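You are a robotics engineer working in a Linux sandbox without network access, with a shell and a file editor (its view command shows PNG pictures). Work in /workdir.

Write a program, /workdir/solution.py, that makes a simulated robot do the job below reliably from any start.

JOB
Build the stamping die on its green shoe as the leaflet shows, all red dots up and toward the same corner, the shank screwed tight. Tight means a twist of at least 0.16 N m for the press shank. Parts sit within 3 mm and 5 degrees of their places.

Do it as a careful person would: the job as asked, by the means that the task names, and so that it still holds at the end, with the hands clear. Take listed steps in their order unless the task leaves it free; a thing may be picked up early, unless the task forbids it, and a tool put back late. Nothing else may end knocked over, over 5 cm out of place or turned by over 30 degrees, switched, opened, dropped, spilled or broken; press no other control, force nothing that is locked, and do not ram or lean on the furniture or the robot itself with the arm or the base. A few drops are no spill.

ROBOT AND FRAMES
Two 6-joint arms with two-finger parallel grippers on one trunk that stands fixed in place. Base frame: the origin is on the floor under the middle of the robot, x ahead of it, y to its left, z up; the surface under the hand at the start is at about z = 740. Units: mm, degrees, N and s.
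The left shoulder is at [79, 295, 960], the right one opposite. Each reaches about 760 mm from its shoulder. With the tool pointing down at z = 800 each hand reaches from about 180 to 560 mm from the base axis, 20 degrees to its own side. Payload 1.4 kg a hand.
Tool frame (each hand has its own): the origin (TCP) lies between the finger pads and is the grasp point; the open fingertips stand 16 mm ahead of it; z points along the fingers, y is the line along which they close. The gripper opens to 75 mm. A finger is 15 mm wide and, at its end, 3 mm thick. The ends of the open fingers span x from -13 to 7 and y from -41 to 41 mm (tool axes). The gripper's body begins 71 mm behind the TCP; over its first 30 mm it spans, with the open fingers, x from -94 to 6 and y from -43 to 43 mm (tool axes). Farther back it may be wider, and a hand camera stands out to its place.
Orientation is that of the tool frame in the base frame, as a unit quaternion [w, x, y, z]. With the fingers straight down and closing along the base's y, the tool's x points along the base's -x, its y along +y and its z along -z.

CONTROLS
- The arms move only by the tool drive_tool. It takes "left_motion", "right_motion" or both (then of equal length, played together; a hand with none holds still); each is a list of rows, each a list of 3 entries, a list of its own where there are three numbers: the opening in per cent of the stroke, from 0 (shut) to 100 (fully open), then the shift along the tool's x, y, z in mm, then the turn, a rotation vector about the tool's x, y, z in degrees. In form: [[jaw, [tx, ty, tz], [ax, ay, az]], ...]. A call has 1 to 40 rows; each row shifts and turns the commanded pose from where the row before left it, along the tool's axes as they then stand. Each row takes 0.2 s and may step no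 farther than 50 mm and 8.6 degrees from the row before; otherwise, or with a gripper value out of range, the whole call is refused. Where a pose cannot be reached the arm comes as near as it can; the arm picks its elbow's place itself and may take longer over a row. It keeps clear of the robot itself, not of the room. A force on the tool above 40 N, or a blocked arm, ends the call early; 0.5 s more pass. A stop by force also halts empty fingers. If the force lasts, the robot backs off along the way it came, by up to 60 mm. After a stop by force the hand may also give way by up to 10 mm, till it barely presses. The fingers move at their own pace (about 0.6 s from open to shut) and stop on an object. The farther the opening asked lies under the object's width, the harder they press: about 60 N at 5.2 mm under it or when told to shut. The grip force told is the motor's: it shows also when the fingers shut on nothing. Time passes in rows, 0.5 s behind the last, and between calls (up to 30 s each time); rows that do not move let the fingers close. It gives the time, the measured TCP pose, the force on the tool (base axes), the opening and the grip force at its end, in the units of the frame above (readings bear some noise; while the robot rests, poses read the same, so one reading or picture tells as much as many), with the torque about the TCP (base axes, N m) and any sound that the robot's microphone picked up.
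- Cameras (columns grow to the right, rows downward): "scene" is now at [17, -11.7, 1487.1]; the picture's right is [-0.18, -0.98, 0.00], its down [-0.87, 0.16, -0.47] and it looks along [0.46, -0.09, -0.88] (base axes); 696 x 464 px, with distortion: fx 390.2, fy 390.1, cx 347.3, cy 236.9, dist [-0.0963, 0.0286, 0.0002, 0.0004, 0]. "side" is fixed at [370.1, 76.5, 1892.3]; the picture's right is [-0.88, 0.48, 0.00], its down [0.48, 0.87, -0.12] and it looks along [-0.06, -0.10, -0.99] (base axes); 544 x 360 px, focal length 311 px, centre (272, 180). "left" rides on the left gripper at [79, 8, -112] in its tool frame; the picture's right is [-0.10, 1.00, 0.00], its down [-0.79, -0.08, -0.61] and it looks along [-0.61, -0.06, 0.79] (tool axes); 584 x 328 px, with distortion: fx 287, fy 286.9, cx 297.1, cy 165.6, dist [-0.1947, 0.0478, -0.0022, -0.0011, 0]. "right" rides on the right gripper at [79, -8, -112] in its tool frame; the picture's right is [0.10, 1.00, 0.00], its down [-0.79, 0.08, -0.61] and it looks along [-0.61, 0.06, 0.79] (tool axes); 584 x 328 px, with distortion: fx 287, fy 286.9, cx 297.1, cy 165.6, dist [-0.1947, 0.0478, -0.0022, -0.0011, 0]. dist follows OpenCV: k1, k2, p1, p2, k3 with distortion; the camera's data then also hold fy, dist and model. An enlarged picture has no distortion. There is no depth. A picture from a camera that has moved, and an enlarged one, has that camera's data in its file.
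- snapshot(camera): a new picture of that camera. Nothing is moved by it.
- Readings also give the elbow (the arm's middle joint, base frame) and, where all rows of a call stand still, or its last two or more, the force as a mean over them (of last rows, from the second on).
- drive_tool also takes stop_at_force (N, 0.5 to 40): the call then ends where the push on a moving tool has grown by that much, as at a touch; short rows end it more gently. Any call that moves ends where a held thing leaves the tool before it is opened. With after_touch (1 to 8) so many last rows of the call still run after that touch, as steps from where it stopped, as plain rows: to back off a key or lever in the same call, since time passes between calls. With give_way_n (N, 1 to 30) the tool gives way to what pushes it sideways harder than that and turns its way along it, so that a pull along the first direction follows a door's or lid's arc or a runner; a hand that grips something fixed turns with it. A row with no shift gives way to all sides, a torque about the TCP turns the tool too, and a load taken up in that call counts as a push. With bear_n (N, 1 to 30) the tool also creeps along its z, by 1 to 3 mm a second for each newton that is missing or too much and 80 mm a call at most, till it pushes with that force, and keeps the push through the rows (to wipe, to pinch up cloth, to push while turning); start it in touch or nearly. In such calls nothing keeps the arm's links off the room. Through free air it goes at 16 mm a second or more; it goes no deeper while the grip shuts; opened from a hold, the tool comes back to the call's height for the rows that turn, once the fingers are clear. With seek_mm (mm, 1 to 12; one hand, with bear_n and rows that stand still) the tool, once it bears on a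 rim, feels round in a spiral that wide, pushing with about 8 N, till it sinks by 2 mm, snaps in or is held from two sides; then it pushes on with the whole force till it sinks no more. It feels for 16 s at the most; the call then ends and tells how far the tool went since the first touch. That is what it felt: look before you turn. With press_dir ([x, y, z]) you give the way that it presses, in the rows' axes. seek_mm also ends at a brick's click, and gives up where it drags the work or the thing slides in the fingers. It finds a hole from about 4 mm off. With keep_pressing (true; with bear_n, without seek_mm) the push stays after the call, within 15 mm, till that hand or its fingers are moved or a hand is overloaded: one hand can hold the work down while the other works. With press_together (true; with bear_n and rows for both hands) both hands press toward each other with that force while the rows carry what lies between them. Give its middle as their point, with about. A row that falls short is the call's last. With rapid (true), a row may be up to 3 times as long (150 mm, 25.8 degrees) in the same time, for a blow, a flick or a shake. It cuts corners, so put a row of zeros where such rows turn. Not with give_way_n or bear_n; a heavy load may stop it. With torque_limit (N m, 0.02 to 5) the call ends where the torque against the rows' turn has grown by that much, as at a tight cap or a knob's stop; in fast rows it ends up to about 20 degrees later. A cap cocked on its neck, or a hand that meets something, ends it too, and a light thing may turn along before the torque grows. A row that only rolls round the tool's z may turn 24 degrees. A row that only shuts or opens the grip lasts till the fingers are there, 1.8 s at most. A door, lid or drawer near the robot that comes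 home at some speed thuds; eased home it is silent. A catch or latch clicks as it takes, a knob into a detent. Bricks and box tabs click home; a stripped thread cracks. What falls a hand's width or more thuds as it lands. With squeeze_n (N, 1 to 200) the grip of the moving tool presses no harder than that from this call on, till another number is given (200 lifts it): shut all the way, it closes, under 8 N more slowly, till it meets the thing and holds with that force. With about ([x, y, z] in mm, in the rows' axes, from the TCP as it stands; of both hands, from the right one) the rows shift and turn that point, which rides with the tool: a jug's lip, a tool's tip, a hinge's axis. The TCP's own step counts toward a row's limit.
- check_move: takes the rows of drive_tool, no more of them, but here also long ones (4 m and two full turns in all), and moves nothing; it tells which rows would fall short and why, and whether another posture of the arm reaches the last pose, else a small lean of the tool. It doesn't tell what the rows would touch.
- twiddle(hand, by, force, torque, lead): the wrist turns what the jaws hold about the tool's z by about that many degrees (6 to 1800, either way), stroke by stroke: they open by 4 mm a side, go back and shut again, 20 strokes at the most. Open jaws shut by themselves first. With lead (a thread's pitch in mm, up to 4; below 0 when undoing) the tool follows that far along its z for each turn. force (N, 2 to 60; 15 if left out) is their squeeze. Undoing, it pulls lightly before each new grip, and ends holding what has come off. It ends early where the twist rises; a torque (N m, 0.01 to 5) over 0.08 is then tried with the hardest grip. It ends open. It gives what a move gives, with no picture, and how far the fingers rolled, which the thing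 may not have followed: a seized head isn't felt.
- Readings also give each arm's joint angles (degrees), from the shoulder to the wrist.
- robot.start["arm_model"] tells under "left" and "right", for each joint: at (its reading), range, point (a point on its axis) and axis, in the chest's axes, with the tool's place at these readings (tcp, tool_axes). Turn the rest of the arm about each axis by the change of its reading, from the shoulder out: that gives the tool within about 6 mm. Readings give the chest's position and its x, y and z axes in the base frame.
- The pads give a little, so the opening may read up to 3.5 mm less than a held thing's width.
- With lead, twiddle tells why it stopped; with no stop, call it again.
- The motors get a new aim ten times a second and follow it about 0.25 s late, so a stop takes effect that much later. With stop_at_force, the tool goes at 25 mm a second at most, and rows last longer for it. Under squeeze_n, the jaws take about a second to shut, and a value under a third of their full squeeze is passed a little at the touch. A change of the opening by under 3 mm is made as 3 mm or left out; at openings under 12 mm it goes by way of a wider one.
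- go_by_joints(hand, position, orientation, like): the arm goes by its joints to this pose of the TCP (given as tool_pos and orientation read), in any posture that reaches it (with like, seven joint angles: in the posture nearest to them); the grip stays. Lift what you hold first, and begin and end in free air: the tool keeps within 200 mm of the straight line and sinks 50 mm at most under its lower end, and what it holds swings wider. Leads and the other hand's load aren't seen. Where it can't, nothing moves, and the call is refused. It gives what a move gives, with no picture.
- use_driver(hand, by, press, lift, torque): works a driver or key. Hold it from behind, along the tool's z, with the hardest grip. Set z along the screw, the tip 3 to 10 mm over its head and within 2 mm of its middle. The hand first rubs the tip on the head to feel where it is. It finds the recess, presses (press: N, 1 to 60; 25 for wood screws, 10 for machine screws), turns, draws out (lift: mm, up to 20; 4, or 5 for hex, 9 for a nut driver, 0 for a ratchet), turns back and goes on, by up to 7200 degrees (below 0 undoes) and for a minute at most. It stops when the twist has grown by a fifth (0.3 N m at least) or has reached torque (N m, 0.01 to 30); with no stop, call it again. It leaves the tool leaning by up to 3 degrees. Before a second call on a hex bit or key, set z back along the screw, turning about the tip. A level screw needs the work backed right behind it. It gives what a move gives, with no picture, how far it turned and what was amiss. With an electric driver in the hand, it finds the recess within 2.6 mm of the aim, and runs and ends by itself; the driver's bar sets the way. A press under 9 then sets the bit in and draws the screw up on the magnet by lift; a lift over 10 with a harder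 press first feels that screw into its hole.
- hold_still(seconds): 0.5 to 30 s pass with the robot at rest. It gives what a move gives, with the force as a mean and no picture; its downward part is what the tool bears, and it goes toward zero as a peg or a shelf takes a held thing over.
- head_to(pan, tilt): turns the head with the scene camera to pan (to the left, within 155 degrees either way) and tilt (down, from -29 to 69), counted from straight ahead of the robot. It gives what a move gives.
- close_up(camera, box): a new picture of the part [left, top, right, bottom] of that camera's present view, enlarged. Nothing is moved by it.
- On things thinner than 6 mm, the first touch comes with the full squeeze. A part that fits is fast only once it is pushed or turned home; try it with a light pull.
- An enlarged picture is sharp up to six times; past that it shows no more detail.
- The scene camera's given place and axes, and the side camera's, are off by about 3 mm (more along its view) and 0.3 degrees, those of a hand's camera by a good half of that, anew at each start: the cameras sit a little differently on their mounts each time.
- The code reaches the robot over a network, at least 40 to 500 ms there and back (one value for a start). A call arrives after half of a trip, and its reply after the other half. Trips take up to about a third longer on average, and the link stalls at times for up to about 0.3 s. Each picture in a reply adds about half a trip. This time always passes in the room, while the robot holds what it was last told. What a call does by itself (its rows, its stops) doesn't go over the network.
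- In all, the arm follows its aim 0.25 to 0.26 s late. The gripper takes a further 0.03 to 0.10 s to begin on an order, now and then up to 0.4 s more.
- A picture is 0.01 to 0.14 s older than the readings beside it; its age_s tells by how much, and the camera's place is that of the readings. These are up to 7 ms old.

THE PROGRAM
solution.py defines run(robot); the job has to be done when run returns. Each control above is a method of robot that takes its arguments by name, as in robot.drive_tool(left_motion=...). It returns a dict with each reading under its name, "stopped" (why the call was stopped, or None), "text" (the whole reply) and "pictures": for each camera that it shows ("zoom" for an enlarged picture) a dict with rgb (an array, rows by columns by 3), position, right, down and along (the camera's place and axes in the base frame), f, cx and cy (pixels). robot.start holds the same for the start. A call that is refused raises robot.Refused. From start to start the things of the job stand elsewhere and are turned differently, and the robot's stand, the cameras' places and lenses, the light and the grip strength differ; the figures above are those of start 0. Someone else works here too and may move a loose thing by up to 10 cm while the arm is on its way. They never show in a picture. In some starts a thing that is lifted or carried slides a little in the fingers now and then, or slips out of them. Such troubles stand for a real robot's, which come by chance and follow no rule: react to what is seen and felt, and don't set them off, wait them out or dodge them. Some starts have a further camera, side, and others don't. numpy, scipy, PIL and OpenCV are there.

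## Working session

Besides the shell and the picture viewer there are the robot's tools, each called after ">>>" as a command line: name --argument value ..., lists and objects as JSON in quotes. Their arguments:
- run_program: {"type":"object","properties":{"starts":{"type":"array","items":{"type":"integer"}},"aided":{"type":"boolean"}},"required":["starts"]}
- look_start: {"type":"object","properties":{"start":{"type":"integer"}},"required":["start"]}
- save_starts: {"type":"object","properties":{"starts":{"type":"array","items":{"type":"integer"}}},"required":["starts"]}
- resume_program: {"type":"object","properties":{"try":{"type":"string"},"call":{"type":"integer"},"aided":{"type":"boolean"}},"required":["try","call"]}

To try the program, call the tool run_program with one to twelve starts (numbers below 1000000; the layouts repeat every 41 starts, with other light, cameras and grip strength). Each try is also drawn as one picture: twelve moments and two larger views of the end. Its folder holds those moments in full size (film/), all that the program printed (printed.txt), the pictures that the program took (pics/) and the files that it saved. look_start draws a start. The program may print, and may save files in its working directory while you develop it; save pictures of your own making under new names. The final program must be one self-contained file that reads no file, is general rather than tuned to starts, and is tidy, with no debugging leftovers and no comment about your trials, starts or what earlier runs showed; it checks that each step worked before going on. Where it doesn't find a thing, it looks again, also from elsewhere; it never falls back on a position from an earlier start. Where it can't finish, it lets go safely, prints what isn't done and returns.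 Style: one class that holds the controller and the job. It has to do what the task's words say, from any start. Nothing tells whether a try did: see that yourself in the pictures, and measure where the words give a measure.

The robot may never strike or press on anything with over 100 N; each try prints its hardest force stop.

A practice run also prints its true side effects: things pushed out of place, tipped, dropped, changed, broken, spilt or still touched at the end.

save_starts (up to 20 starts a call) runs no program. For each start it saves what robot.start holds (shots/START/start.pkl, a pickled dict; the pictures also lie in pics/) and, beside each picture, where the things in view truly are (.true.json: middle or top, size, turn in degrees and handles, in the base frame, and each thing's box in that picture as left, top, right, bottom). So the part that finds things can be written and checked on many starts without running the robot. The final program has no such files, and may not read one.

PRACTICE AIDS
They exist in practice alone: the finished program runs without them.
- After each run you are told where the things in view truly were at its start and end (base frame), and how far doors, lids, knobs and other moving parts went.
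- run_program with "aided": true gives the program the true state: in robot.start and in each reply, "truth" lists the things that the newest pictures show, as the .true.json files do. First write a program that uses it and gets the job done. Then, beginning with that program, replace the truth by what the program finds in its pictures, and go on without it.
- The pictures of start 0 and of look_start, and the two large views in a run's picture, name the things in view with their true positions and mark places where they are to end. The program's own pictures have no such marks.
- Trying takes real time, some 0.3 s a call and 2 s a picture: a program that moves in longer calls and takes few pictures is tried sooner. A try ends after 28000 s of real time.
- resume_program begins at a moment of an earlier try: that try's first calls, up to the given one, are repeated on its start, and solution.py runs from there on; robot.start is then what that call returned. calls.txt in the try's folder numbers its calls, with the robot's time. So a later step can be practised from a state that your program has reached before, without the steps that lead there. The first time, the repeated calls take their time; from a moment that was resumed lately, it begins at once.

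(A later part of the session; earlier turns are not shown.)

>>> run_program --starts '[54,42,43,45,52,53,55,57]'

```text
start 54: the program ran to its end; ended at 1478 s after 850 calls; force stops 0; side effects: none; picture: runs/031_start54/film.png
truly, at the start (base frame, mm): die shoe middle [451.0, -103.0, 756.0], turned -122.0 degrees; die insert middle [206.0, -158.0, 750.0], turned -64.0 degrees; guide pillar middle [469.0, -249.0, 802.0], turned -96.0 degrees; strip guide middle [324.0, -203.0, 747.0], turned 62.0 degrees; die spring middle [290.0, -109.0, 756.0], turned -108.0 degrees; guide pillar middle [464.0, -299.0, 802.0], turned -96.0 degrees; strip guide middle [347.0, 46.0, 747.0], turned -92.0 degrees; die spring middle [180.0, -254.0, 756.0], turned -78.0 degrees; stripper plate middle [229.0, 289.0, 744.0], turned -125.0 degrees; punch plate middle [222.0, 68.0, 746.0], turned 69.0 degrees; round punch middle [460.0, -349.0, 775.0], turned -96.0 degrees; square punch middle [642.0, -316.0, 769.0], turned 42.0 degrees; top plate middle [446.0, 143.0, 749.0], turned -88.0 degrees; press shank middle [533.0, -497.0, 753.0], turned -74.0 degrees; tool block middle [462.0, -324.0, 755.0], turned -96.0 degrees; shank rest middle [330.0, -390.0, 745.0], turned -90.0 degrees
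truly, at the end (base frame, mm): die shoe middle [451.0, -103.0, 756.0], turned -122.0 degrees; die insert middle [451.0, -103.0, 764.0], turned -122.0 degrees; guide pillar middle [483.0, -54.0, 802.0], turned 28.0 degrees; strip guide middle [475.0, -118.0, 771.0], turned -123.0 degrees; die spring middle [484.0, -53.0, 802.0], turned -127.0 degrees; guide pillar middle [419.0, -150.0, 802.0], turned -85.0 degrees; strip guide middle [427.0, -87.0, 771.0], turned -122.0 degrees; die spring middle [419.0, -150.0, 802.0], turned -135.0 degrees; stripper plate middle [451.0, -102.0, 782.0], turned -124.0 degrees; punch plate middle [451.0, -101.0, 824.0], turned -124.0 degrees; round punch middle [460.0, -88.0, 810.0], turned 131.0 degrees; square punch middle [444.0, -112.0, 810.0], turned 56.0 degrees; top plate middle [451.0, -101.0, 839.0], turned 55.0 degrees; press shank middle [451.0, -101.0, 865.0], turned -120.0 degrees; shank rest middle [331.0, -392.0, 745.0], turned -90.0 degrees
Setback: the insert isn't where it was.
Setback: the guide isn't where it was.
Setback: the fingers met something at the guide.
Setback: the fingers met something at the guide.
Setback: the pillar isn't where it was.
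Setback: the spring isn't down in its place.
Setback: the spring doesn't go down.
Setback: the arm can't get there.
Setback: the punch plate slipped out of the fingers.
Setback: the top plate slipped out of the fingers.
The die is built.

start 42: the program ran to its end; ended at 868 s after 617 calls; force stops 0; side effects: none; picture: runs/031_start42/film.png
truly, at the start (base frame, mm): die shoe middle [535.0, -143.0, 756.0], turned 57.0 degrees; die insert middle [394.0, -161.0, 750.0], turned -121.0 degrees; guide pillar middle [510.0, -347.0, 802.0], turned -82.0 degrees; strip guide middle [470.0, 69.0, 747.0], turned 121.0 degrees; die spring middle [642.0, -388.0, 756.0], turned 25.0 degrees; guide pillar middle [517.0, -397.0, 802.0], turned -82.0 degrees; strip guide middle [311.0, -261.0, 747.0], turned -179.0 degrees; die spring middle [756.0, -361.0, 756.0], turned 132.0 degrees; stripper plate middle [385.0, 16.0, 744.0], turned -92.0 degrees; punch plate middle [494.0, 261.0, 746.0], turned 120.0 degrees; round punch middle [524.0, -446.0, 775.0], turned -82.0 degrees; square punch middle [338.0, -319.0, 769.0], turned 8.0 degrees; top plate middle [573.0, 52.0, 749.0], turned 69.0 degrees; press shank middle [611.0, -327.0, 753.0], turned -119.0 degrees; shank rest middle [430.0, -440.0, 745.0], turned -90.0 degrees; tool block middle [520.0, -421.0, 755.0], turned -82.0 degrees
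truly, at the end (base frame, mm): die shoe middle [535.0, -143.0, 756.0], turned 57.0 degrees; die insert middle [535.0, -143.0, 764.0], turned 57.0 degrees; guide pillar middle [505.0, -191.0, 802.0], turned -77.0 degrees; strip guide middle [511.0, -127.0, 771.0], turned 57.0 degrees; die spring middle [504.0, -191.0, 802.0], turned 65.0 degrees; guide pillar middle [567.0, -94.0, 802.0], turned 104.0 degrees; strip guide middle [559.0, -159.0, 771.0], turned -123.0 degrees; die spring middle [568.0, -94.0, 802.0], turned 144.0 degrees; stripper plate middle [536.0, -143.0, 782.0], turned 57.0 degrees; punch plate middle [536.0, -142.0, 824.0], turned 57.0 degrees; round punch middle [528.0, -156.0, 810.0], turned 162.0 degrees; square punch middle [543.0, -132.0, 810.0], turned 57.0 degrees; top plate middle [537.0, -142.0, 839.0], turned 57.0 degrees; press shank middle [537.0, -142.0, 865.0], turned -84.0 degrees; shank rest middle [430.0, -443.0, 745.0], turned -90.0 degrees
The die is built.

start 43: the program ran to its end; ended at 869 s after 615 calls; force stops 0; side effects: none; picture: runs/031_start43/film.png
truly, at the start (base frame, mm): die shoe middle [283.0, -262.0, 756.0], turned -3.0 degrees; die insert middle [455.0, 19.0, 750.0], turned 57.0 degrees; guide pillar middle [406.0, -393.0, 802.0], turned -88.0 degrees; strip guide middle [456.0, -170.0, 747.0], turned -47.0 degrees; die spring middle [420.0, -252.0, 756.0], turned 98.0 degrees; guide pillar middle [408.0, -443.0, 802.0], turned -88.0 degrees; strip guide middle [489.0, -255.0, 747.0], turned -153.0 degrees; die spring middle [273.0, -590.0, 756.0], turned 138.0 degrees; stripper plate middle [226.0, 124.0, 744.0], turned -86.0 degrees; punch plate middle [348.0,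 217.0, 746.0], turned -79.0 degrees; round punch middle [410.0, -493.0, 775.0], turned -88.0 degrees; square punch middle [541.0, -627.0, 769.0], turned -87.0 degrees; top plate middle [305.0, -91.0, 749.0], turned 29.0 degrees; press shank middle [578.0, -454.0, 753.0], turned 38.0 degrees; shank rest middle [330.0, -540.0, 745.0], turned -90.0 degrees; tool block middle [409.0, -468.0, 755.0], turned -88.0 degrees
truly, at the end (base frame, mm): die shoe middle [283.0, -262.0, 756.0], turned -3.0 degrees; die insert middle [283.0, -262.0, 764.0], turned -3.0 degrees; guide pillar middle [340.0, -264.0, 802.0], turned -2.0 degrees; strip guide middle [285.0, -233.0, 771.0], turned -3.0 degrees; die spring middle [341.0, -264.0, 802.0], turned 6.0 degrees; guide pillar middle [224.0, -257.0, 802.0], turned -8.0 degrees; strip guide middle [281.0, -290.0, 771.0], turned 177.0 degrees; die spring middle [224.0, -257.0, 802.0], turned 135.0 degrees; stripper plate middle [283.0, -261.0, 782.0], turned -3.0 degrees; punch plate middle [282.0, -260.0, 824.0], turned -4.0 degrees; round punch middle [266.0, -259.0, 811.0], turned -94.0 degrees; square punch middle [294.0, -261.0, 810.0], turned -4.0 degrees; top plate middle [282.0, -260.0, 839.0], turned -3.0 degrees; press shank middle [282.0, -260.0, 865.0], turned 80.0 degrees; shank rest middle [330.0, -539.0, 745.0], turned -90.0 degrees; tool block middle [409.0, -468.0, 755.0], turned -88.0 degrees
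Setback: the arm can't get there.
Setback: the arm can't get there.
Setback: the spring isn't down in its place.
Setback: the spring doesn't go down.
Setback: the spring isn't where it was.
The die is built.

start 45: the program ran to its end; ended at 734 s after 514 calls; force stops 0; side effects: none; picture: runs/031_start45/film.png
truly, at the start (base frame, mm): die shoe middle [450.0, -304.0, 756.0], turned -95.0 degrees; die insert middle [326.0, -367.0, 750.0], turned 129.0 degrees; guide pillar middle [501.0, -508.0, 802.0], turned -90.0 degrees; strip guide middle [550.0, -178.0, 747.0], turned -155.0 degrees; die spring middle [569.0, -262.0, 756.0], turned 105.0 degrees; guide pillar middle [501.0, -558.0, 802.0], turned -90.0 degrees; strip guide middle [443.0, -90.0, 747.0], turned -177.0 degrees; die spring middle [399.0, -456.0, 756.0], turned 79.0 degrees; stripper plate middle [337.0, 37.0, 744.0], turned 5.0 degrees; punch plate middle [320.0, -191.0, 746.0], turned 74.0 degrees; round punch middle [501.0, -608.0, 775.0], turned -90.0 degrees; square punch middle [707.0, -575.0, 769.0], turned -5.0 degrees; top plate middle [577.0, -32.0, 749.0], turned -127.0 degrees; press shank middle [564.0, -390.0, 753.0], turned -115.0 degrees; shank rest middle [430.0, -590.0, 745.0], turned -90.0 degrees; tool block middle [501.0, -583.0, 755.0], turned -90.0 degrees
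truly, at the end (base frame, mm): die shoe middle [450.0, -304.0, 756.0], turned -95.0 degrees; die insert middle [450.0, -304.0, 764.0], turned -95.0 degrees; guide pillar middle [456.0, -246.0, 802.0], turned 27.0 degrees; strip guide middle [479.0, -307.0, 771.0], turned 85.0 degrees; die spring middle [445.0, -361.0, 802.0], turned 119.0 degrees; guide pillar middle [445.0, -362.0, 802.0], turned -17.0 degrees; strip guide middle [421.0, -301.0, 771.0], turned 85.0 degrees; die spring middle [457.0, -246.0, 802.0], turned -16.0 degrees; stripper plate middle [450.0, -304.0, 782.0], turned -96.0 degrees; punch plate middle [451.0, -304.0, 824.0], turned -96.0 degrees; square punch middle [450.0, -316.0, 810.0], turned -96.0 degrees; top plate middle [451.0, -304.0, 839.0], turned -95.0 degrees; press shank middle [451.0, -304.0, 865.0], turned 70.0 degrees; shank rest middle [431.0, -590.0, 745.0], turned -91.0 degrees
The die is built.

start 52: the program ran to its end; ended at 800 s after 562 calls; force stops 0; side effects: none; picture: runs/031_start52/film.png
truly, at the start (base frame, mm): die shoe middle [467.0, -161.0, 756.0], turned -176.0 degrees; die insert middle [481.0, -26.0, 750.0], turned -100.0 degrees; guide pillar middle [555.0, -460.0, 802.0], turned -85.0 degrees; strip guide middle [605.0, -98.0, 747.0], turned 128.0 degrees; die spring middle [553.0, -289.0, 756.0], turned -102.0 degrees; guide pillar middle [560.0, -509.0, 802.0], turned -85.0 degrees; strip guide middle [467.0, -363.0, 747.0], turned -39.0 degrees; die spring middle [420.0, -289.0, 756.0], turned -64.0 degrees; stripper plate middle [387.0, 159.0, 744.0], turned -125.0 degrees; punch plate middle [502.0, 117.0, 746.0], turned -89.0 degrees; round punch middle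 [564.0, -559.0, 775.0], turned -85.0 degrees; square punch middle [474.0, -465.0, 769.0], turned -75.0 degrees; top plate middle [610.0, 56.0, 749.0], turned 70.0 degrees; press shank middle [667.0, -538.0, 753.0], turned -83.0 degrees; shank rest middle [480.0, -540.0, 745.0], turned -90.0 degrees; tool block middle [562.0, -534.0, 755.0], turned -85.0 degrees
truly, at the end (base frame, mm): die shoe middle [467.0, -161.0, 756.0], turned -176.0 degrees; die insert middle [468.0, -161.0, 764.0], turned -176.0 degrees; guide pillar middle [525.0, -157.0, 802.0], turned 106.0 degrees; strip guide middle [470.0, -190.0, 771.0], turned -176.0 degrees; die spring middle [409.0, -165.0, 802.0], turned 82.0 degrees; guide pillar middle [409.0, -166.0, 802.0], turned 94.0 degrees; strip guide middle [465.0, -132.0, 771.0], turned 4.0 degrees; die spring middle [524.0, -157.0, 802.0], turned -150.0 degrees; stripper plate middle [467.0, -161.0, 782.0], turned -175.0 degrees; punch plate middle [467.0, -161.0, 824.0], turned -176.0 degrees; round punch middle [483.0, -160.0, 810.0], turned -177.0 degrees; square punch middle [455.0, -162.0, 810.0], turned 5.0 degrees; top plate middle [467.0, -162.0, 839.0], turned 5.0 degrees; press shank middle [467.0, -162.0, 865.0], turned -153.0 degrees
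The die is built.

start 53: the program ran to its end; ended at 1044 s after 768 calls; force stops 0; side effects: sd ring was pushed out of place; picture: runs/031_start53/film.png
truly, at the start (base frame, mm): die shoe middle [404.0, -183.0, 756.0], turned -123.0 degrees; die insert middle [378.0, -21.0, 750.0], turned -32.0 degrees; guide pillar middle [538.0, -304.0, 802.0], turned -88.0 degrees; strip guide middle [544.0, -214.0, 747.0], turned 24.0 degrees; die spring middle [665.0, -389.0, 756.0], turned 72.0 degrees; guide pillar middle [540.0, -354.0, 802.0], turned -88.0 degrees; strip guide middle [468.0, -18.0, 747.0], turned -23.0 degrees; die spring middle [311.0, -470.0, 756.0], turned 102.0 degrees; stripper plate middle [373.0, 232.0, 744.0], turned 52.0 degrees; punch plate middle [530.0, 166.0, 746.0], turned -92.0 degrees; round punch middle [541.0, -404.0, 775.0], turned -88.0 degrees; square punch middle [428.0, -343.0, 769.0], turned -144.0 degrees; top plate middle [581.0, -81.0, 749.0], turned 115.0 degrees; press shank middle [607.0, -547.0, 753.0], turned -31.0 degrees; shank rest middle [430.0, -490.0, 745.0], turned -90.0 degrees; tool block middle [540.0, -379.0, 755.0], turned -88.0 degrees
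truly, at the end (base frame, mm): die shoe middle [404.0, -183.0, 756.0], turned -124.0 degrees; die insert middle [404.0, -182.0, 764.0], turned -123.0 degrees; guide pillar middle [437.0, -134.0, 802.0], turned 90.0 degrees; strip guide middle [380.0, -166.0, 771.0], turned -123.0 degrees; die spring middle [372.0, -230.0, 802.0], turned 113.0 degrees; guide pillar middle [372.0, -230.0, 802.0], turned -68.0 degrees; strip guide middle [428.0, -198.0, 771.0], turned -124.0 degrees; die spring middle [438.0, -134.0, 802.0], turned 41.0 degrees; stripper plate middle [405.0, -182.0, 782.0], turned -124.0 degrees; punch plate middle [405.0, -182.0, 824.0], turned -125.0 degrees; round punch middle [414.0, -168.0, 810.0], turned 130.0 degrees; square punch middle [398.0, -192.0, 810.0], turned -125.0 degrees; top plate middle [405.0, -182.0, 839.0], turned 56.0 degrees; press shank middle [405.0, -182.0, 865.0], turned 123.0 degrees; shank rest middle [437.0, -542.0, 745.0], turned -100.0 degrees
Setback: the punch plate slipped out of the fingers.
Setback: the shank slipped out of the fingers.
Setback: the fingers missed the shank.
Setback: the shank slipped out of the fingers.
Setback: the shank slipped out of the fingers.
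The die is built.

start 55: the program ran to its end; ended at 2149 s after 1120 calls; force stops 2, the hardest at 40 N; side effects: none; picture: runs/031_start55/film.png
truly, at the start (base frame, mm): die shoe middle [264.0, -346.0, 756.0], turned -12.0 degrees; die insert middle [334.0, -187.0, 750.0], turned -162.0 degrees; guide pillar middle [430.0, -414.0, 802.0], turned -93.0 degrees; strip guide middle [461.0, -176.0, 747.0], turned -15.0 degrees; die spring middle [549.0, -496.0, 756.0], turned -13.0 degrees; guide pillar middle [428.0, -464.0, 802.0], turned -93.0 degrees; strip guide middle [214.0, -15.0, 747.0], turned -168.0 degrees; die spring middle [288.0, -572.0, 756.0], turned 43.0 degrees; stripper plate middle [297.0, -75.0, 744.0], turned 0.0 degrees; punch plate middle [225.0, 161.0, 746.0], turned -110.0 degrees; round punch middle [425.0, -514.0, 775.0], turned -93.0 degrees; square punch middle [624.0, -547.0, 769.0], turned -161.0 degrees; top plate middle [597.0, 137.0, 749.0], turned -49.0 degrees; press shank middle [199.0, -497.0, 753.0], turned 130.0 degrees; shank rest middle [330.0, -490.0, 745.0], turned -90.0 degrees; tool block middle [427.0, -489.0, 755.0], turned -93.0 degrees
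truly, at the end (base frame, mm): die shoe middle [263.0, -345.0, 756.0], turned -12.0 degrees; die insert middle [264.0, -346.0, 764.0], turned -12.0 degrees; guide pillar middle [205.0, -333.0, 802.0], turned -22.0 degrees; strip guide middle [257.0, -374.0, 771.0], turned -12.0 degrees; die spring middle [319.0, -356.0, 802.0], turned 59.0 degrees; guide pillar middle [319.0, -355.0, 802.0], turned 22.0 degrees; strip guide middle [269.0, -317.0, 771.0], turned -12.0 degrees; die spring middle [205.0, -333.0, 802.0], turned 83.0 degrees; stripper plate middle [262.0, -345.0, 782.0], turned -11.0 degrees; punch plate middle [261.0, -344.0, 824.0], turned -10.0 degrees; round punch middle [246.0, -341.0, 810.0], turned 4.0 degrees; square punch middle [273.0, -346.0, 810.0], turned -11.0 degrees; top plate middle [261.0, -343.0, 839.0], turned 170.0 degrees; press shank middle [334.0, -497.0, 766.0], turned 155.0 degrees; shank rest middle [333.0, -496.0, 745.0], turned -90.0 degrees; tool block middle [427.0, -489.0, 755.0], turned -93.0 degrees
Setback: the insert slipped out of the fingers.
Setback: the guide isn't where it was.
Setback: the guide slipped out of the fingers.
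Setback: the arm can't get there.
Setback: the spring can't be made out in the fingers.
Setback: the spring doesn't go down.
Setback: the spring doesn't go down.
Setback: the spring doesn't go down.
Setback: the spring doesn't go down.
Setback: the punch plate doesn't go down.
Setback: the round punch doesn't go down.
Setback: the square punch slipped out of the fingers.
Setback: the top plate doesn't go in.
Setback: the top plate doesn't go down.
Setback: the shank slipped out of the fingers.
Setback: stopped on the way.
Setback: the shank slipped out of the fingers.
Setback: the arm can't get there.
Setback: the fingers met something at the shank.
Setback: the shank slipped out of the fingers.
Setback: the rest can't be found.
Not done: screw the shank tight, square up the stack.

start 57: the program ran to its end; ended at 1024 s after 601 calls; force stops 0; side effects: none; picture: runs/031_start57/film.png
truly, at the start (base frame, mm): die shoe middle [537.0, -174.0, 756.0], turned -87.0 degrees; die insert middle [374.0, -107.0, 750.0], turned -175.0 degrees; guide pillar middle [495.0, -331.0, 802.0], turned -89.0 degrees; strip guide middle [495.0, 0.0, 747.0], turned -132.0 degrees; die spring middle [389.0, -299.0, 756.0], turned 21.0 degrees; guide pillar middle [496.0, -381.0, 802.0], turned -89.0 degrees; strip guide middle [297.0, -76.0, 747.0], turned -118.0 degrees; die spring middle [596.0, -345.0, 756.0], turned 104.0 degrees; stripper plate middle [340.0, 56.0, 744.0], turned -103.0 degrees; punch plate middle [386.0, 233.0, 746.0], turned 55.0 degrees; round punch middle [497.0, -431.0, 775.0], turned -89.0 degrees; square punch middle [453.0, -334.0, 769.0], turned -172.0 degrees; top plate middle [533.0, 182.0, 749.0], turned -101.0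 degrees; press shank middle [679.0, -327.0, 753.0], turned 15.0 degrees; shank rest middle [430.0, -440.0, 745.0], turned -90.0 degrees; tool block middle [497.0, -406.0, 755.0], turned -89.0 degrees
truly, at the end (base frame, mm): die shoe middle [537.0, -174.0, 756.0], turned -87.0 degrees; die insert middle [537.0, -174.0, 764.0], turned -87.0 degrees; guide pillar middle [541.0, -232.0, 802.0], turned -87.0 degrees; strip guide middle [566.0, -172.0, 771.0], turned -87.0 degrees; die spring middle [536.0, -116.0, 802.0], turned -97.0 degrees; guide pillar middle [536.0, -116.0, 802.0], turned -55.0 degrees; strip guide middle [509.0, -176.0, 771.0], turned 93.0 degrees; die spring middle [541.0, -232.0, 802.0], turned 120.0 degrees; stripper plate middle [538.0, -174.0, 782.0], turned -87.0 degrees; punch plate middle [539.0, -174.0, 824.0], turned -88.0 degrees; round punch middle [538.0, -158.0, 811.0], turned -28.0 degrees; square punch middle [539.0, -186.0, 810.0], turned 93.0 degrees; top plate middle [539.0, -174.0, 839.0], turned -88.0 degrees; press shank middle [539.0, -174.0, 865.0], turned -146.0 degrees; shank rest middle [431.0, -439.0, 745.0], turned -90.0 degrees
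The die is built.
```

```bash
cd /workdir; python3 lg.py runs/031_start55 | cut -c1-700
```

```text
2.5 #3 recover
11.4 #14 insert 0.7
  50.8 SETBACK the insert slipped out of the fingers
50.8 #28 recover W
59.5 #39 insert 0.7 (0.5,1d,z12) (0.3,0d,z-1) (0.5,1d,z-0)
101.2 #62 guide 0.7 (0.4,0d,z12) (0.2,1d,z-0) (0.4,2d,z-0)
132.3 #83 guide inf ((1.0), 'right', ([221.6, 9.4 , 740. ])) look 28 guide [0. 0. 0.]FAIL
 140.9 SETBACK the guide isn't where it was
140.9 #85 recover
147.2 #95 guide inf ((2.4), 'right', ([268.3 , -4.0, 740. ]))
 172.4 SETBACK the guide slipped out of the fingers
172.4 #105 recover
179.2 #116 guide 0.6
 195.5 SETBACK the arm can't get there
195.5 #119 recover
203.4 #129 guide 1.3 (1.9,0d,z13) (1.5,0d,z12) (0.8,0d,z13) (0.4,2d,z-0) (0.3,0d,z-1)
246.5 #154 pillar 0.2 (1.0,1d,z21) (0.4,0d,z0) (0.1,0d,z-1)
282.8 #175 pillar 0.2 (0.5,0d,z21) (1.3,1d,z-0) (0.5,0d,z-1)
324.1 #201 stripper 1.1 (1.6,0d,z83) (1.4,1d,z82) (1.3,0d,z83) (1.6,0d,z83) (0.4,0d,z1) (0.3,0d,z1)
363.9 #228 spring 0.3 (0.3,0d,z76)  hold 84 spring 0.00 [-0.40 -0.10 -0.31 | 0.06 -0.64 -0.00]
 396.2 SETBACK the spring can't be made out in the fingers
396.2 #246 recover (0.7,4d,z8)
416.1 #260 spring 0.5 (2.0,2d,z6) (2.0,2d,z6) W (2.5,1d,z7) W (2.8,1d,z7) W (3.2,1d,z7) W (2.9,1d,z6) W (2.8,1d,z7) W  hold 97 spring 0.57 [0.45 -0.30 0.08 | 0.36 1.17 0.05] (4.2,1d,z6) W
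 499.3 SETBACK the spring doesn't go down
499.3 #292 recover (1.0,5d,z8)
515.2 #306 spring 0.8  hold 102 spring 0.61 [0.34 0.29 0.07 | -0.16 -0.03 -0.02] (2.4,5d,z7) (2.7,4d,z7) W  hold 104 spring 0.72 [-2.59 0.02 0.95 | -0.41 -0.80 -0.07] (2.8,2d,z6) W (4.7,0d,z5) W  hold 106 spring 0.60 [-0.35 0.19 -0.32 | -0.21 -0.90 -0.03] (5.1,0d,z5) W (5.1,1d,z5) W (5.4,1d,z5) W  hold 109 spring 0.60 [0.64 -0.12 0.26 | 0.19 1.10 0.03] (6.7,2d,z5) W
 598.3 SETBACK the spring doesn't go down
598.3 #336 recover (0.9,5d,z7)
615.1 #350 spring 0.8 W  hold 115 spring 0.67 [0.04 -0.20 1.21 | 0.19 -5.36 0.07] (1.9,2d,z5) (2.7,1d,z5) W (2.7,0d,z5) W (2.2,0d,z6) W  hold 119 spring 0.61 [-0.19 -0.10 0.09 | -0.01 -0.19 -0.01] (2.7,0d,z5) W (2.9,1d,z5) W (2.8,0d,z6) W (2.9,0d,z6) W
 704.4 SETBACK the spring doesn't go down
704.4 #382 recover (2.3,2d,z9)
724.6 #396 spring 1.2 (3.1,2d,z5) (3.6,1d,z8) W (3.9,1d,z8) W (3.9,1d,z8) W  hold 131 spring 0.61 [-0.16 0.13 0.34 | -0.30 -0.30 -0.15] (3.9,0d,z8) W  hold 132 spring 0.61 [0.03 -0.17 -0.35 | 0.01 -0.14 0.01] (3.9,1d,z8) W (3.8,1d,z8) W (3.9,1d,z7) W
 812.0 SETBACK the spring doesn't go down
812.0 #426 recover (2.0,3d,z1)
829.4 #440 spring 0.3 (1.3,1d,z75) (1.7,1d,z75) (0.4,0d,z75) (0.5,1d,z0) (0.5,4d,z2)
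872.1 #469 punch plate inf ((1.1), 'left', ([295.5, 137.3, 740. ]))
923.6 #491 punch plate 0.5  hold 163 punch plate 0.89 [0.13 -0.03 5.45 | 0.12 -0.44 0.16] (1.9,1d,z42) (1.1,1d,z42) (0.8,0d,z43) W (2.1,1d,z40) (0.5,1d,z42) W (0.7,1d,z39) (0.7,1d,z43) W (2.6,1d,z39) (2.6,1d,z44) (0.9,0d,z44)  hold 175 punch plate 0.89 [-1.35 -0.06 0.16 | 0.29 -7.77 -0.00] (0.1,8d,z30) (0.3,8d,z30) W (0.2,8d,z30) W (1.0,8d,z29) W (0.5,8d,z29) W (0.6,9d,z28) W (0.8,9d,z28) W (0.6,9d,z28) W
1080.6 SETBACK the punch plate doesn't go down
1080.6 #559 recover (4.1,10d,z28)
1096.5 #573 punch plate 1.3 (2.2,11d,z29) (1.7,10d,z28) W (1.6,2d,z0) (0.7,1d,z2)
1128.5 #590 round punch 1.2 (0.6,0d,z52) (1.2,1d,z5) (1.1,0d,z5) W  hold 200 round punch 0.76 [-3.16 -0.00 -2.14 | -0.08 -4.13 -0.02] (2.0,4d,z7) W (1.5,4d,z6) W (0.6,3d,z7) W  hold 203 round punch 0.79 [-3.12 0.00 -2.14 | -0.00 -3.91 0.00] (3.0,6d,z8) W (1.9,5d,z8) W  hold 205 round punch 0.93 [-3.75 -0.06 -1.49 | -0.08 -3.64 -0.03] (2.8,5d,z8) W
1227.0 SETBACK the round punch doesn't go down
1227.0 #629 recover W (0.7,4d,z2)
1246.7 #643 square punch inf ((4.7), 'right', ([ 489.2, -526.8, 740. ]))
1268.0 SETBACK the square punch slipped out of the fingers
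1268.0 #657 recover
1274.3 #668 square punch inf ((4.4), 'right', ([ 504.6, -416.2, 740. ]))
1317.2 #690 square punch 1.7 (0.3,1d,z51) (1.2,1d,z5) (1.2,1d,z5) W (0.9,1d,z-0) (1.7,1d,z1)
1366.7 #718 top plate inf ((2.7), 'left', ([498.7, 23.0, 740. ]))
1405.9 #738 top plate 1.1 (1.9,1d,z31) (5.8,1d,z31) (4.1,1d,z30) (2.5,1d,z32) W (6.3,1d,z29) (3.0,1d,z32) (5.7,1d,z33) (4.0,1d,z30) (3.8,1d,z30) W (5.4,1d,z29) (4.5,1d,z32) (3.0,0d,z29) (0.0,0d,z31) W (5.0,1d,z28) (0.5,0d,z32) W (6.6,1d,z28) (0.2,1d,z32) W (4.3,1d,z29)
1526.1 SETBACK the top plate doesn't go in
1526.1 #798 recover W
1549.9 #813 top plate 2.4 (7.1,1d,z32) (6.7,2d,z33) (7.5,1d,z34) (4.6,1d,z32) W (1.8,1d,z28) (6.2,1d,z29) (6.6,1d,z28) (6.7,2d,z28) (2.2,0d,z29) W (0.2,1d,z25) (1.5,1d,z25) (4.6,1d,z28) (8.7,2d,z29) (4.4,1d,z29) (3.0,0d,z31) (3.8,2d,z32) W (2.1,1d,z25) (4.4,0d,z4) (4.5,2d,z3) W (4.5,1d,z4) W (0.4,1d,z2) (0.5,1d,z3) W (0.7,0d,z3) W
1696.3 SETBACK the top plate doesn't go down
1696.3 #885 recover (1.6,3d,z4)
1712.8 #899 top plate 3.9 (0.1,1d,z4) (0.4,0d,z4) W (0.2,0d,z4) W (0.3,1d,z-0) (0.2,1d,z0)
1755.3 #921 shank inf ((3.4), 'right', ([ 251.6, -535.0, 754.9 ]))
1782.8 SETBACK the shank slipped out of the fingers
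1782.8 #935 recover
1816.5 #953 shank inf ((3.9), 'right', ([ 200.8, -470.1, 754.9 ]))
1847.8 #970 shank 3.5 ((3.9), 'right', ([ 247.2, -478.9, 754.9 ]))
1861.3 SETBACK stopped on the way
1861.3 #971 recover
1866.2 #981 shank 5.4 ((3.5), 'right', ([ 253.9, -433.8, 754.9 ]))
1892.5 SETBACK the shank slipped out of the fingers
1892.5 #991 recover
1909.9 #1005 shank inf ((3.5), 'right', ([ 248.4, -516.9, 754.9 ]))
1919.4 SETBACK the arm can't get there
1919.4 #1006 recover
1935.5 #1019 shank 5.5 ((4.5), 'right', ([ 253.9, -573.4, 754.9 ]))
1959.2 SETBACK the fingers met something at the shank
1959.2 #1028 recover
1964.8 #1038 shank 6.5 ((4.2), 'right', ([ 241.6, -564.2, 754.9 ]))
2000.4 #1055 shank 3.2 ((4.1), 'right', ([ 251.5, -556.4, 754.9 ])) (0.9,1d,z9) (0.6,1d,z0) (0.5,1d,z0)
2036.8 #1076 stroke 1.5 180.0 7.8
2052.9 SETBACK the shank slipped out of the fingers
2052.9 #1084 recover
2144.0 #1119
2144.0 SETBACK the rest can't be found
2144.0 #1119 recover
2149.1 real 2898.19
```

View /workdir/runs/031_start55/film.png

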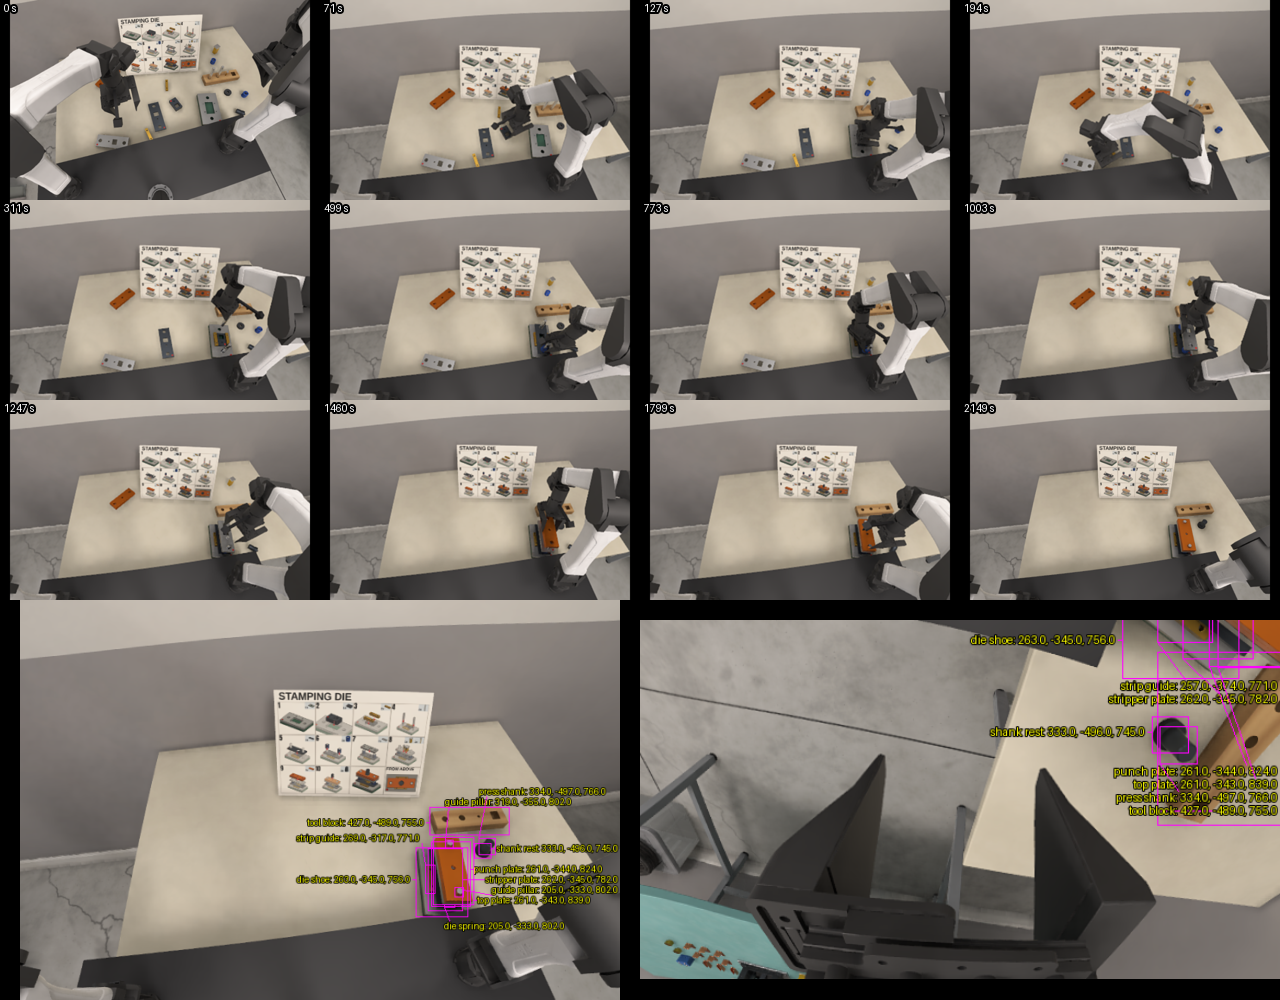

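```bash
cd /workdir && python3 lg.py runs/031_start55 363 440 200; cat mont.py
```

```text
 363.9 . r 6 miss [0.5 0.1 -0.8 | 0.1 -0.1 0.1] F [0.0, -0.7, -0.4] Tz 0.0 gap 62.60 0.10 
 363.9 look 76 stripper [0.78 0.85 0.83] f 333 rel [-0.31 0.35 -0.17 | -0.04 0.09 -0.07] 
 363.9 error [0.1 -0.3 0.9 | 0.1 0.3 0.1]
 363.9 MARK spring 228
 363.9 plan spring 0.32 None None
 371.7 . r 20 miss [-0.8 -0.3 1.1 | -0.3 -0.3 -0.4] F [-0.1, 0.7, 1.4] Tz 0.0 gap 74.60 0.10 
 371.7 look 77 spring [0.78 0.78 0.89] f 577 rel [0.09 -3.82 -0.49 | 0.20 -0.37 -0.02] 
 373.9 . r 4 miss [0.2 0.3 0.8 | 0.2 -0.1 0.2] F [-0.1, 0.4, 0.7] Tz -0.0 gap 39.70 0.20 
 373.9 look 78 spring [0.79 0.79 0.75] f 727 rel [0.82 0.09 0.25 | -0.02 -0.19 -0.00] 
 376.8 . r 6 miss [0.4 -0.2 0.4 | -0.2 0.2 0.3] F [-0.2, -1.2, 0.1] Tz 0.0 gap 39.70 0.10 
 376.8 look 79 spring [0.74 0.74 0.29] f 630 rel [-0.13 -0.41 -0.41 | -0.08 0.17 0.03] 
 378.7 . r 1 miss [0.1 -0.1 0.0 | -0.1 0.2 -0.0] F [-0.7, -0.2, -0.2] Tz 0.0 gap 27.40 56.00 
 381.0 . r 7 miss [-1.2 0.1 -1.8 | -0.1 -0.1 -0.1] F [1.0, -0.3, -0.6] Tz 0.0 gap 27.40 55.80 
 381.0 hold 80 spring 0.84 [0.32 0.14 0.25 | -0.10 0.05 -0.00]
 385.1 . r 13 miss [0.8 -0.7 0.4 | 0.2 0.4 -0.0] F [1.6, -0.8, 0.3] Tz 0.0 gap 27.40 56.30 
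 385.1 hold 81 spring 0.68 [0.11 -0.07 0.12 | -0.12 0.72 0.00]
 386.7 . r 1 miss [-0.7 0.5 0.4 | -0.1 -0.3 0.2] F [0.1, -0.7, -0.4] Tz 0.0 gap 27.40 56.10 
 386.7 hold 82 spring 0.69 [0.04 -0.01 0.02 | 0.17 -0.05 -0.00]
 386.7 look 82 shoe [0.74 0.74 0.48] f 387 rel [-0.89 -0.76 0.96 | -0.52 0.36 -0.00] 
 389.1 . r 4 miss [-0.0 -0.1 1.2 | -0.1 -0.0 0.0] F [0.8, -0.5, 0.3] Tz -0.0 gap 27.40 56.30 
 389.1 hold 83 spring 0.72 [-0.07 0.05 -0.08 | -0.02 -0.08 0.00]
 389.1 look 83 shoe [0.73 0.73 0.49] f 532 rel [-0.03 -0.22 -0.19 | 0.23 -0.17 0.19] 
 389.1 error [0.0 -0.2 76.1 | 0.1 -0.3 0.2]
 392.0 . r 6 miss [0.8 -0.1 -0.4 | -0.1 0.1 0.2] F [-0.4, -0.2, -0.7] Tz -0.0 gap 27.40 56.50 
 396.2 . r 12 miss [0.5 -0.2 3.9 | 0.1 0.3 0.1] F [1.4, 0.2, 2.6] Tz 0.0 gap 27.40 55.80 stopped in row 12 (right hand): the force on the tool changed by as much as was asked; the commanded pose now l
 396.2 hold 84 spring 0.00 [-0.40 -0.10 -0.31 | 0.06 -0.64 -0.00]
 396.2 SETBACK the spring can't be made out in the fingers
 396.2 MARK recover 246
 398.3 . r 1 miss [-0.1 0.7 0.1 | -0.0 -0.0 0.1] F [-0.1, -0.6, 0.0] Tz 0.0 gap 35.30 0.10 
 400.3 . r 6 miss [0.2 0.0 -1.9 | -0.0 -0.0 -0.1] F [-0.4, 0.0, -0.1] Tz 0.0 gap 35.30 0.10 
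 406.4 . r 25 miss [-1.1 0.6 0.2 | 0.1 -0.2 0.0] F [0.9, 0.4, 1.5] Tz -0.0 gap 35.30 0.00 
 416.1 . r 15 miss [0.6 -1.1 0.3 | 0.1 0.1 0.0] F [0.7, 0.1, 1.0] Tz 0.0 gap 75.00 0.10 
 416.1 look 85 spring [0.72 0.73 0.98] f 446 rel [1.47 -2.55 -0.04 | -0.02 -0.05 -0.29] 
 416.1 error [0.7 0.2 7.9 | -3.7 1.1 -0.0]
 416.1 MARK spring 260
 416.1 plan spring 0.51 None None
 420.8 . r 6 miss [0.0 -0.8 -0.9 | 0.1 -0.2 -0.4] F [0.3, 0.8, 0.6] Tz -0.0 gap 75.00 0.00 
 420.8 look 86 spring [0.73 0.73 0.93] f 476 rel [-0.24 2.24 -0.58 | -0.68 -0.14 0.17] 
 423.5 . r 5 miss [0.4 1.2 1.0 | 0.2 0.3 0.1] F [-0.8, 0.7, 0.0] Tz -0.0 gap 40.00 0.00 
 423.5 look 87 spring [0.77 0.72 0.83] f 472 rel [0.03 -0.10 0.06 | -0.12 -0.09 -0.10] 
 426.6 . r 6 miss [-0.1 -0.5 -0.5 | -0.1 0.1 -0.2] F [-0.6, -0.1, 1.2] Tz 0.0 gap 40.00 0.00 
 426.6 look 88 spring [0.78 0.58 0.36] f 379 rel [-0.06 -0.36 -0.16 | -0.06 -0.11 -0.20] 
 428.5 . r 1 miss [-0.6 0.1 -0.9 | -0.4 -0.1 0.2] F [-1.2, 0.9, 0.2] Tz -0.1 gap 40.00 0.10 
 428.5 look 89 spring [0.78 0.59 0.37] f 378 rel [-0.16 -0.02 0.14 | -0.07 -0.02 0.07] 
 430.6 . r 1 miss [-0.1 -0.1 -0.1 | -0.4 -0.1 0.2] F [0.7, -0.4, -0.3] Tz -0.0 gap 28.10 56.40 
 432.0 . r 5 miss [0.8 4.0 10.7 | -2.9 0.6 0.5] F [0.3, -1.6, 1.4] Tz 0.0 gap 28.00 56.00 stopped in row 3 (right hand): the force on the tool changed by as much as was asked; the commanded pose now l
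 432.0 hold 90 spring 0.69 [-0.10 0.03 0.13 | -0.49 0.76 -0.05]
 432.0 look 90 shoe [0.81 0.81 0.28] f 678 rel [0.06 -0.70 -1.32 | -0.10 -0.14 0.15] 
 432.0 error [0.5 1.9 6.2 | -2.2 -0.0 0.6]
 434.1 . r 4 miss [-0.1 2.6 9.3 | -1.5 -0.3 0.6] F [0.7, -0.9, 2.4] Tz 0.0 gap 28.00 55.90 stopped in row 2 (right hand): the force on the tool changed by as much as was asked; the commanded pose now 
 434.1 hold 91 spring 0.68 [-0.03 0.05 -0.16 | 0.02 -0.20 0.00]
 434.1 look 91 shoe [0.82 0.82 0.33] f 678 rel [0.12 0.10 -0.15 | -0.01 -0.09 -0.11] 
 434.1 error [0.3 1.9 6.3 | -1.7 -0.4 0.5]

import sys,cv2,numpy as np
# mont.py out cols width files...
out,cols,w=sys.argv[1],int(sys.argv[2]),int(sys.argv[3])
ims=[]
for f in sys.argv[4:]:
    im=cv2.imread(f); im=cv2.resize(im,(w,int(w*im.shape[0]/im.shape[1])),interpolation=cv2.INTER_AREA)
    cv2.putText(im,f.split('/')[-1][:-4],(4,16),0,0.55,(0,0,255),1,cv2.LINE_AA); ims.append(im)
h=max(i.shape[0] for i in ims); ims=[np.pad(i,((0,h-i.shape[0]),(0,0),(0,0))) for i in ims]
while len(ims)%cols: ims.append(0*ims[0])
cv2.imwrite(out,np.vstack([np.hstack(ims[k:k+cols]) for k in range(0,len(ims),cols)]))
```

```bash
cd /workdir && R=runs/031_start55; python3 mont.py v/a.png 3 520 $R/look083.jpg $R/look084.jpg $R/look085.jpg $R/look087.jpg $R/look090.jpg $R/look096.jpg
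```

```text
(no output)
```

View /workdir/v/a.png

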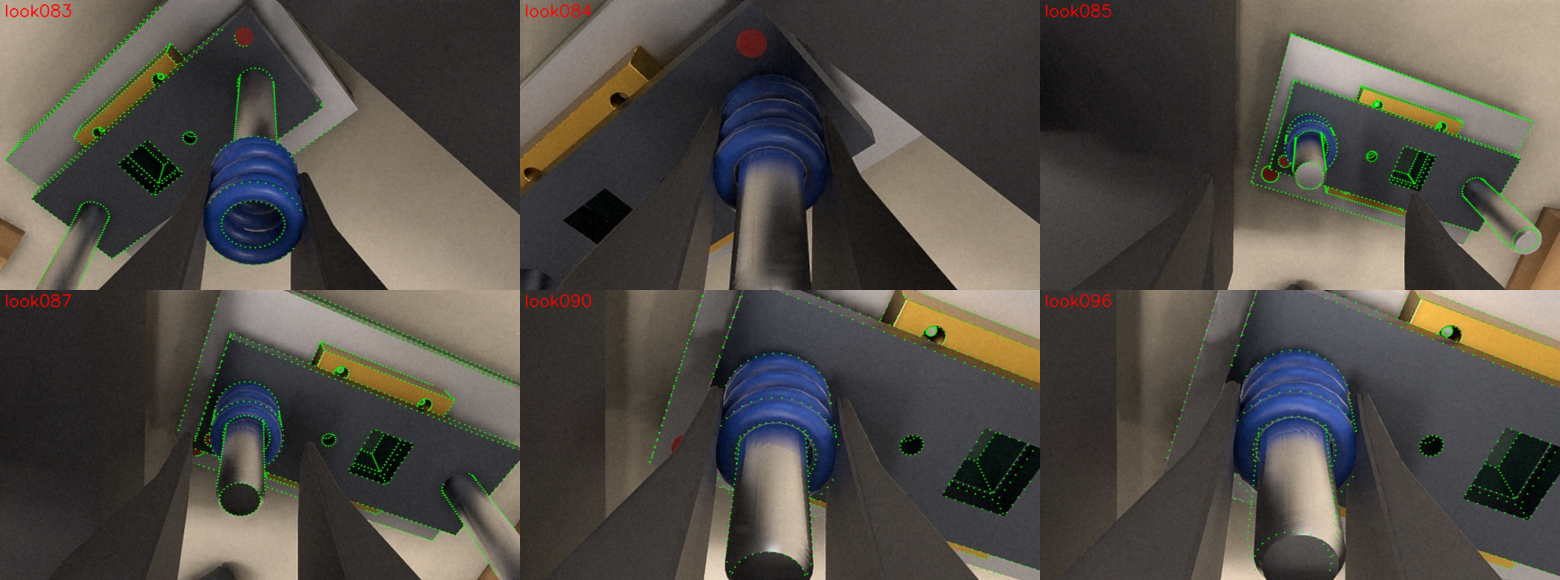

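```bash
cd /workdir && python3 lg.py runs/031_start55 1405 1470 170; R=runs/031_start55; grep -n "error" $R/log.txt | awk '$2>1405 && $2<1470' | head -0
```

```text
1405.9 . l 6 miss [-0.8 0.5 -5.4 | 0.5 -0.0 0.1] F [0.2, 0.6, -1.2] Tz 0.0 gap 62.90 0.10 
1405.9 look 239 top plate [0.92 0.92 0.91] f 430 rel [0.22 0.61 -2.51 | 0.19 0.74 -0.09] 
1405.9 MARK top plate 738
1405.9 plan top plate 1.19 None None
1412.5 . l 25 miss [-1.6 -0.2 1.5 | 0.1 -0.0 -0.0] F [0.4, 1.2, 0.3] Tz 0.0 gap 62.90 0.00 
1421.4 . r 40 miss [-2.4 0.9 -1.6 | -0.0 0.1 0.1] F [1.2, 1.4, -0.2] Tz -0.0 gap 75.00 0.00 
1421.4 look 240 top plate [0.87 0.87 0.77] f 297 rel [6.30 6.82 -2.02 | 1.10 -0.43 1.59] 
1423.8 . r 4 miss [0.7 0.3 2.4 | 0.1 0.1 0.3] F [-2.6, -2.7, 0.2] Tz 0.0 gap 68.00 0.00 
1423.8 look 241 top plate [0.87 0.87 0.8 ] f 282 rel [0.23 -0.28 1.17 | -0.24 0.19 0.07] 
1426.4 . r 5 miss [0.8 0.6 1.1 | 0.2 -0.2 0.1] F [0.4, 0.4, 0.6] Tz 0.0 gap 68.00 0.00 
1426.4 look 242 top plate [0.83 0.83 0.59] f 256 rel [-0.38 0.57 -0.19 | -0.01 -0.07 -0.01] 
1428.8 . r 1 miss [0.9 0.6 0.9 | 0.1 -0.1 -0.3] F [1.8, 1.4, 1.6] Tz -0.1 gap 55.90 55.70 
1431.1 . r 7 miss [-2.7 -1.2 -6.5 | -0.1 1.1 0.1] F [2.2, 1.8, -4.9] Tz -0.0 gap 55.90 55.80 
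1431.1 hold 243 top plate 0.79 [0.07 0.01 -0.29 | 0.16 -0.10 -0.16]
1439.1 . r 31 miss [3.0 -1.6 -0.3 | -0.5 -2.2 -0.1] F [0.0, 0.2, -1.7] Tz 0.0 gap 55.90 55.90 
1439.1 hold 244 top plate 0.84 [0.09 -0.02 -0.05 | -0.19 -0.20 0.02]
1441.0 . r 2 miss [1.1 0.9 -0.9 | -0.0 -0.5 0.1] F [-0.4, -0.5, -4.3] Tz -0.0 gap 55.90 56.20 
1441.0 hold 245 top plate 0.82 [-0.01 0.03 -0.07 | 0.10 0.10 -0.02]
1441.0 look 245 shoe [0.67 0.67 0. ] f 274 rel [-1.62 -1.72 0.20 | -0.47 0.15 -0.13] 
1443.5 . r 3 miss [0.1 0.2 -0.1 | -0.1 0.1 0.0] F [0.2, 0.1, -2.8] Tz 0.0 gap 55.90 56.00 
1443.5 hold 246 top plate 0.80 [0.05 -0.01 0.01 | 0.02 0.02 -0.00]
1443.5 look 246 shoe [0.66 0.66 0. ] f 275 rel [1.51 0.78 0.10 | -0.13 -0.45 -0.21] 
1443.5 error [1.8 0.5 31.0 | -0.4 -0.3 -0.2]
1445.6 . r 1 miss [0.1 0.3 -0.2 | -0.1 0.0 -0.3] F [0.1, 0.4, -4.1] Tz 0.0 gap 55.90 56.10 
1445.6 hold 247 top plate 0.79 [-0.04 0.04 0.02 | 0.03 0.02 -0.02]
1445.6 look 247 shoe [0.76 0.76 0. ] f 275 rel [-5.47 0.48 -0.06 | 0.25 0.95 0.09] 
1445.6 error [-5.4 2.2 30.7 | 0.3 0.9 -0.2]
1447.8 . r 2 miss [-1.8 0.6 -0.3 | 0.4 0.5 0.2] F [-0.9, 0.8, -2.9] Tz -0.0 gap 55.90 55.90 
1447.8 hold 248 top plate 0.82 [0.04 -0.03 -0.04 | -0.01 -0.05 0.03]
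1447.8 look 248 shoe [0.68 0.68 0. ] f 275 rel [3.86 2.94 -0.52 | 0.52 -1.36 0.05] 
1447.8 error [2.9 2.8 30.3 | 0.6 -1.0 0.3]
1449.8 . r 1 miss [2.0 0.1 -0.2 | 0.2 -0.4 0.1] F [-0.5, 0.4, -3.3] Tz 0.0 gap 55.90 56.30 
1449.8 hold 249 top plate 0.83 [-0.02 -0.01 0.03 | -0.05 -0.03 0.00]
1449.8 look 249 shoe [0.67 0.67 0. ] f 275 rel [-2.62 -2.64 0.90 | -0.93 0.31 -0.36] 
1449.8 error [-1.1 -2.2 31.6 | -0.6 0.1 -0.2]
1452.7 . r 5 miss [-3.7 -0.1 4.9 | -0.3 0.7 -0.1] F [2.2, -1.0, 6.6] Tz 0.0 gap 55.90 56.00 
1459.9 . r 32 miss [-8.4 1.6 5.0 | 0.1 1.7 -0.2] F [0.5, -0.2, 4.2] Tz 0.0 gap 55.90 55.90 
1459.9 hold 250 top plate 0.80 [-0.31 0.05 0.15 | 0.16 -0.75 0.04]
1459.9 look 250 shoe [0.78 0.78 0. ] f 275 rel [3.02 -1.90 0.08 | -0.53 -0.39 0.45] 
1459.9 error [-6.2 -1.0 28.9 | -0.8 0.8 0.2]
1462.1 . r 2 miss [-2.7 0.5 -0.1 | -0.1 0.6 -0.3] F [1.0, 0.1, -3.1] Tz 0.0 gap 55.90 56.40 
1463.2 . r 1 miss [1.2 -0.4 -0.2 | -0.1 -0.3 0.0] F [-2.1, 0.1, -3.7] Tz -0.0 gap 55.90 55.90 
1463.2 hold 251 top plate 0.83 [0.07 0.00 -0.29 | -0.15 -0.27 0.01]
1463.2 look 251 shoe [0.71 0.71 0. ] f 274 rel [0.60 2.28 0.49 | 0.26 0.08 -0.36] 
1463.2 error [2.4 1.8 31.6 | 0.2 -0.6 -0.4]
1465.2 . r 1 miss [1.6 -0.0 0.5 | -0.0 -0.5 0.0] F [1.0, 0.5, -3.0] Tz -0.0 gap 55.90 55.70 
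1465.2 hold 252 top plate 0.81 [0.01 -0.05 -0.02 | 0.05 0.03 0.02]
1465.2 look 252 shoe [0.67 0.67 0. ] f 273 rel [3.64 1.41 1.26 | -0.07 -0.26 -0.00] 
1465.2 error [5.6 0.5 32.7 | -0.2 -0.7 0.0]
1467.4 . r 2 miss [-0.8 0.1 0.4 | 0.4 0.1 -0.1] F [2.3, 0.0, -0.8] Tz 0.0 gap 55.90 56.30 
1467.4 hold 253 top plate 0.80 [-0.01 -0.02 0.05 | 0.11 -0.07 0.04]
1467.4 look 253 shoe [0.77 0.77 0. ] f 273 rel [-3.05 -0.54 -1.11 | 0.09 0.34 -0.06] 
1467.4 error [-4.0 0.4 30.2 | 0.4 0.4 -0.2]
1469.4 . r 1 miss [-2.5 0.9 -0.7 | -0.1 0.4 0.3] F [0.4, -0.7, -2.3] Tz -0.0 gap 55.90 56.20 
1469.4 hold 254 top plate 0.80 [-0.02 -0.00 0.02 | -0.04 0.02 -0.02]
1469.4 look 254 shoe [0.78 0.78 0. ] f 273 rel [-0.97 -0.98 -0.47 | 0.10 0.14 -0.18] 
1469.4 error [-3.8 0.2 29.8 | 0.0 0.6 0.2]
```

```bash
cd /workdir && R=runs/031_start55; python3 mont.py v/a.png 2 780 $R/look246.jpg $R/look247.jpg $R/look248.jpg $R/look249.jpg
```

```text
(no output)
```

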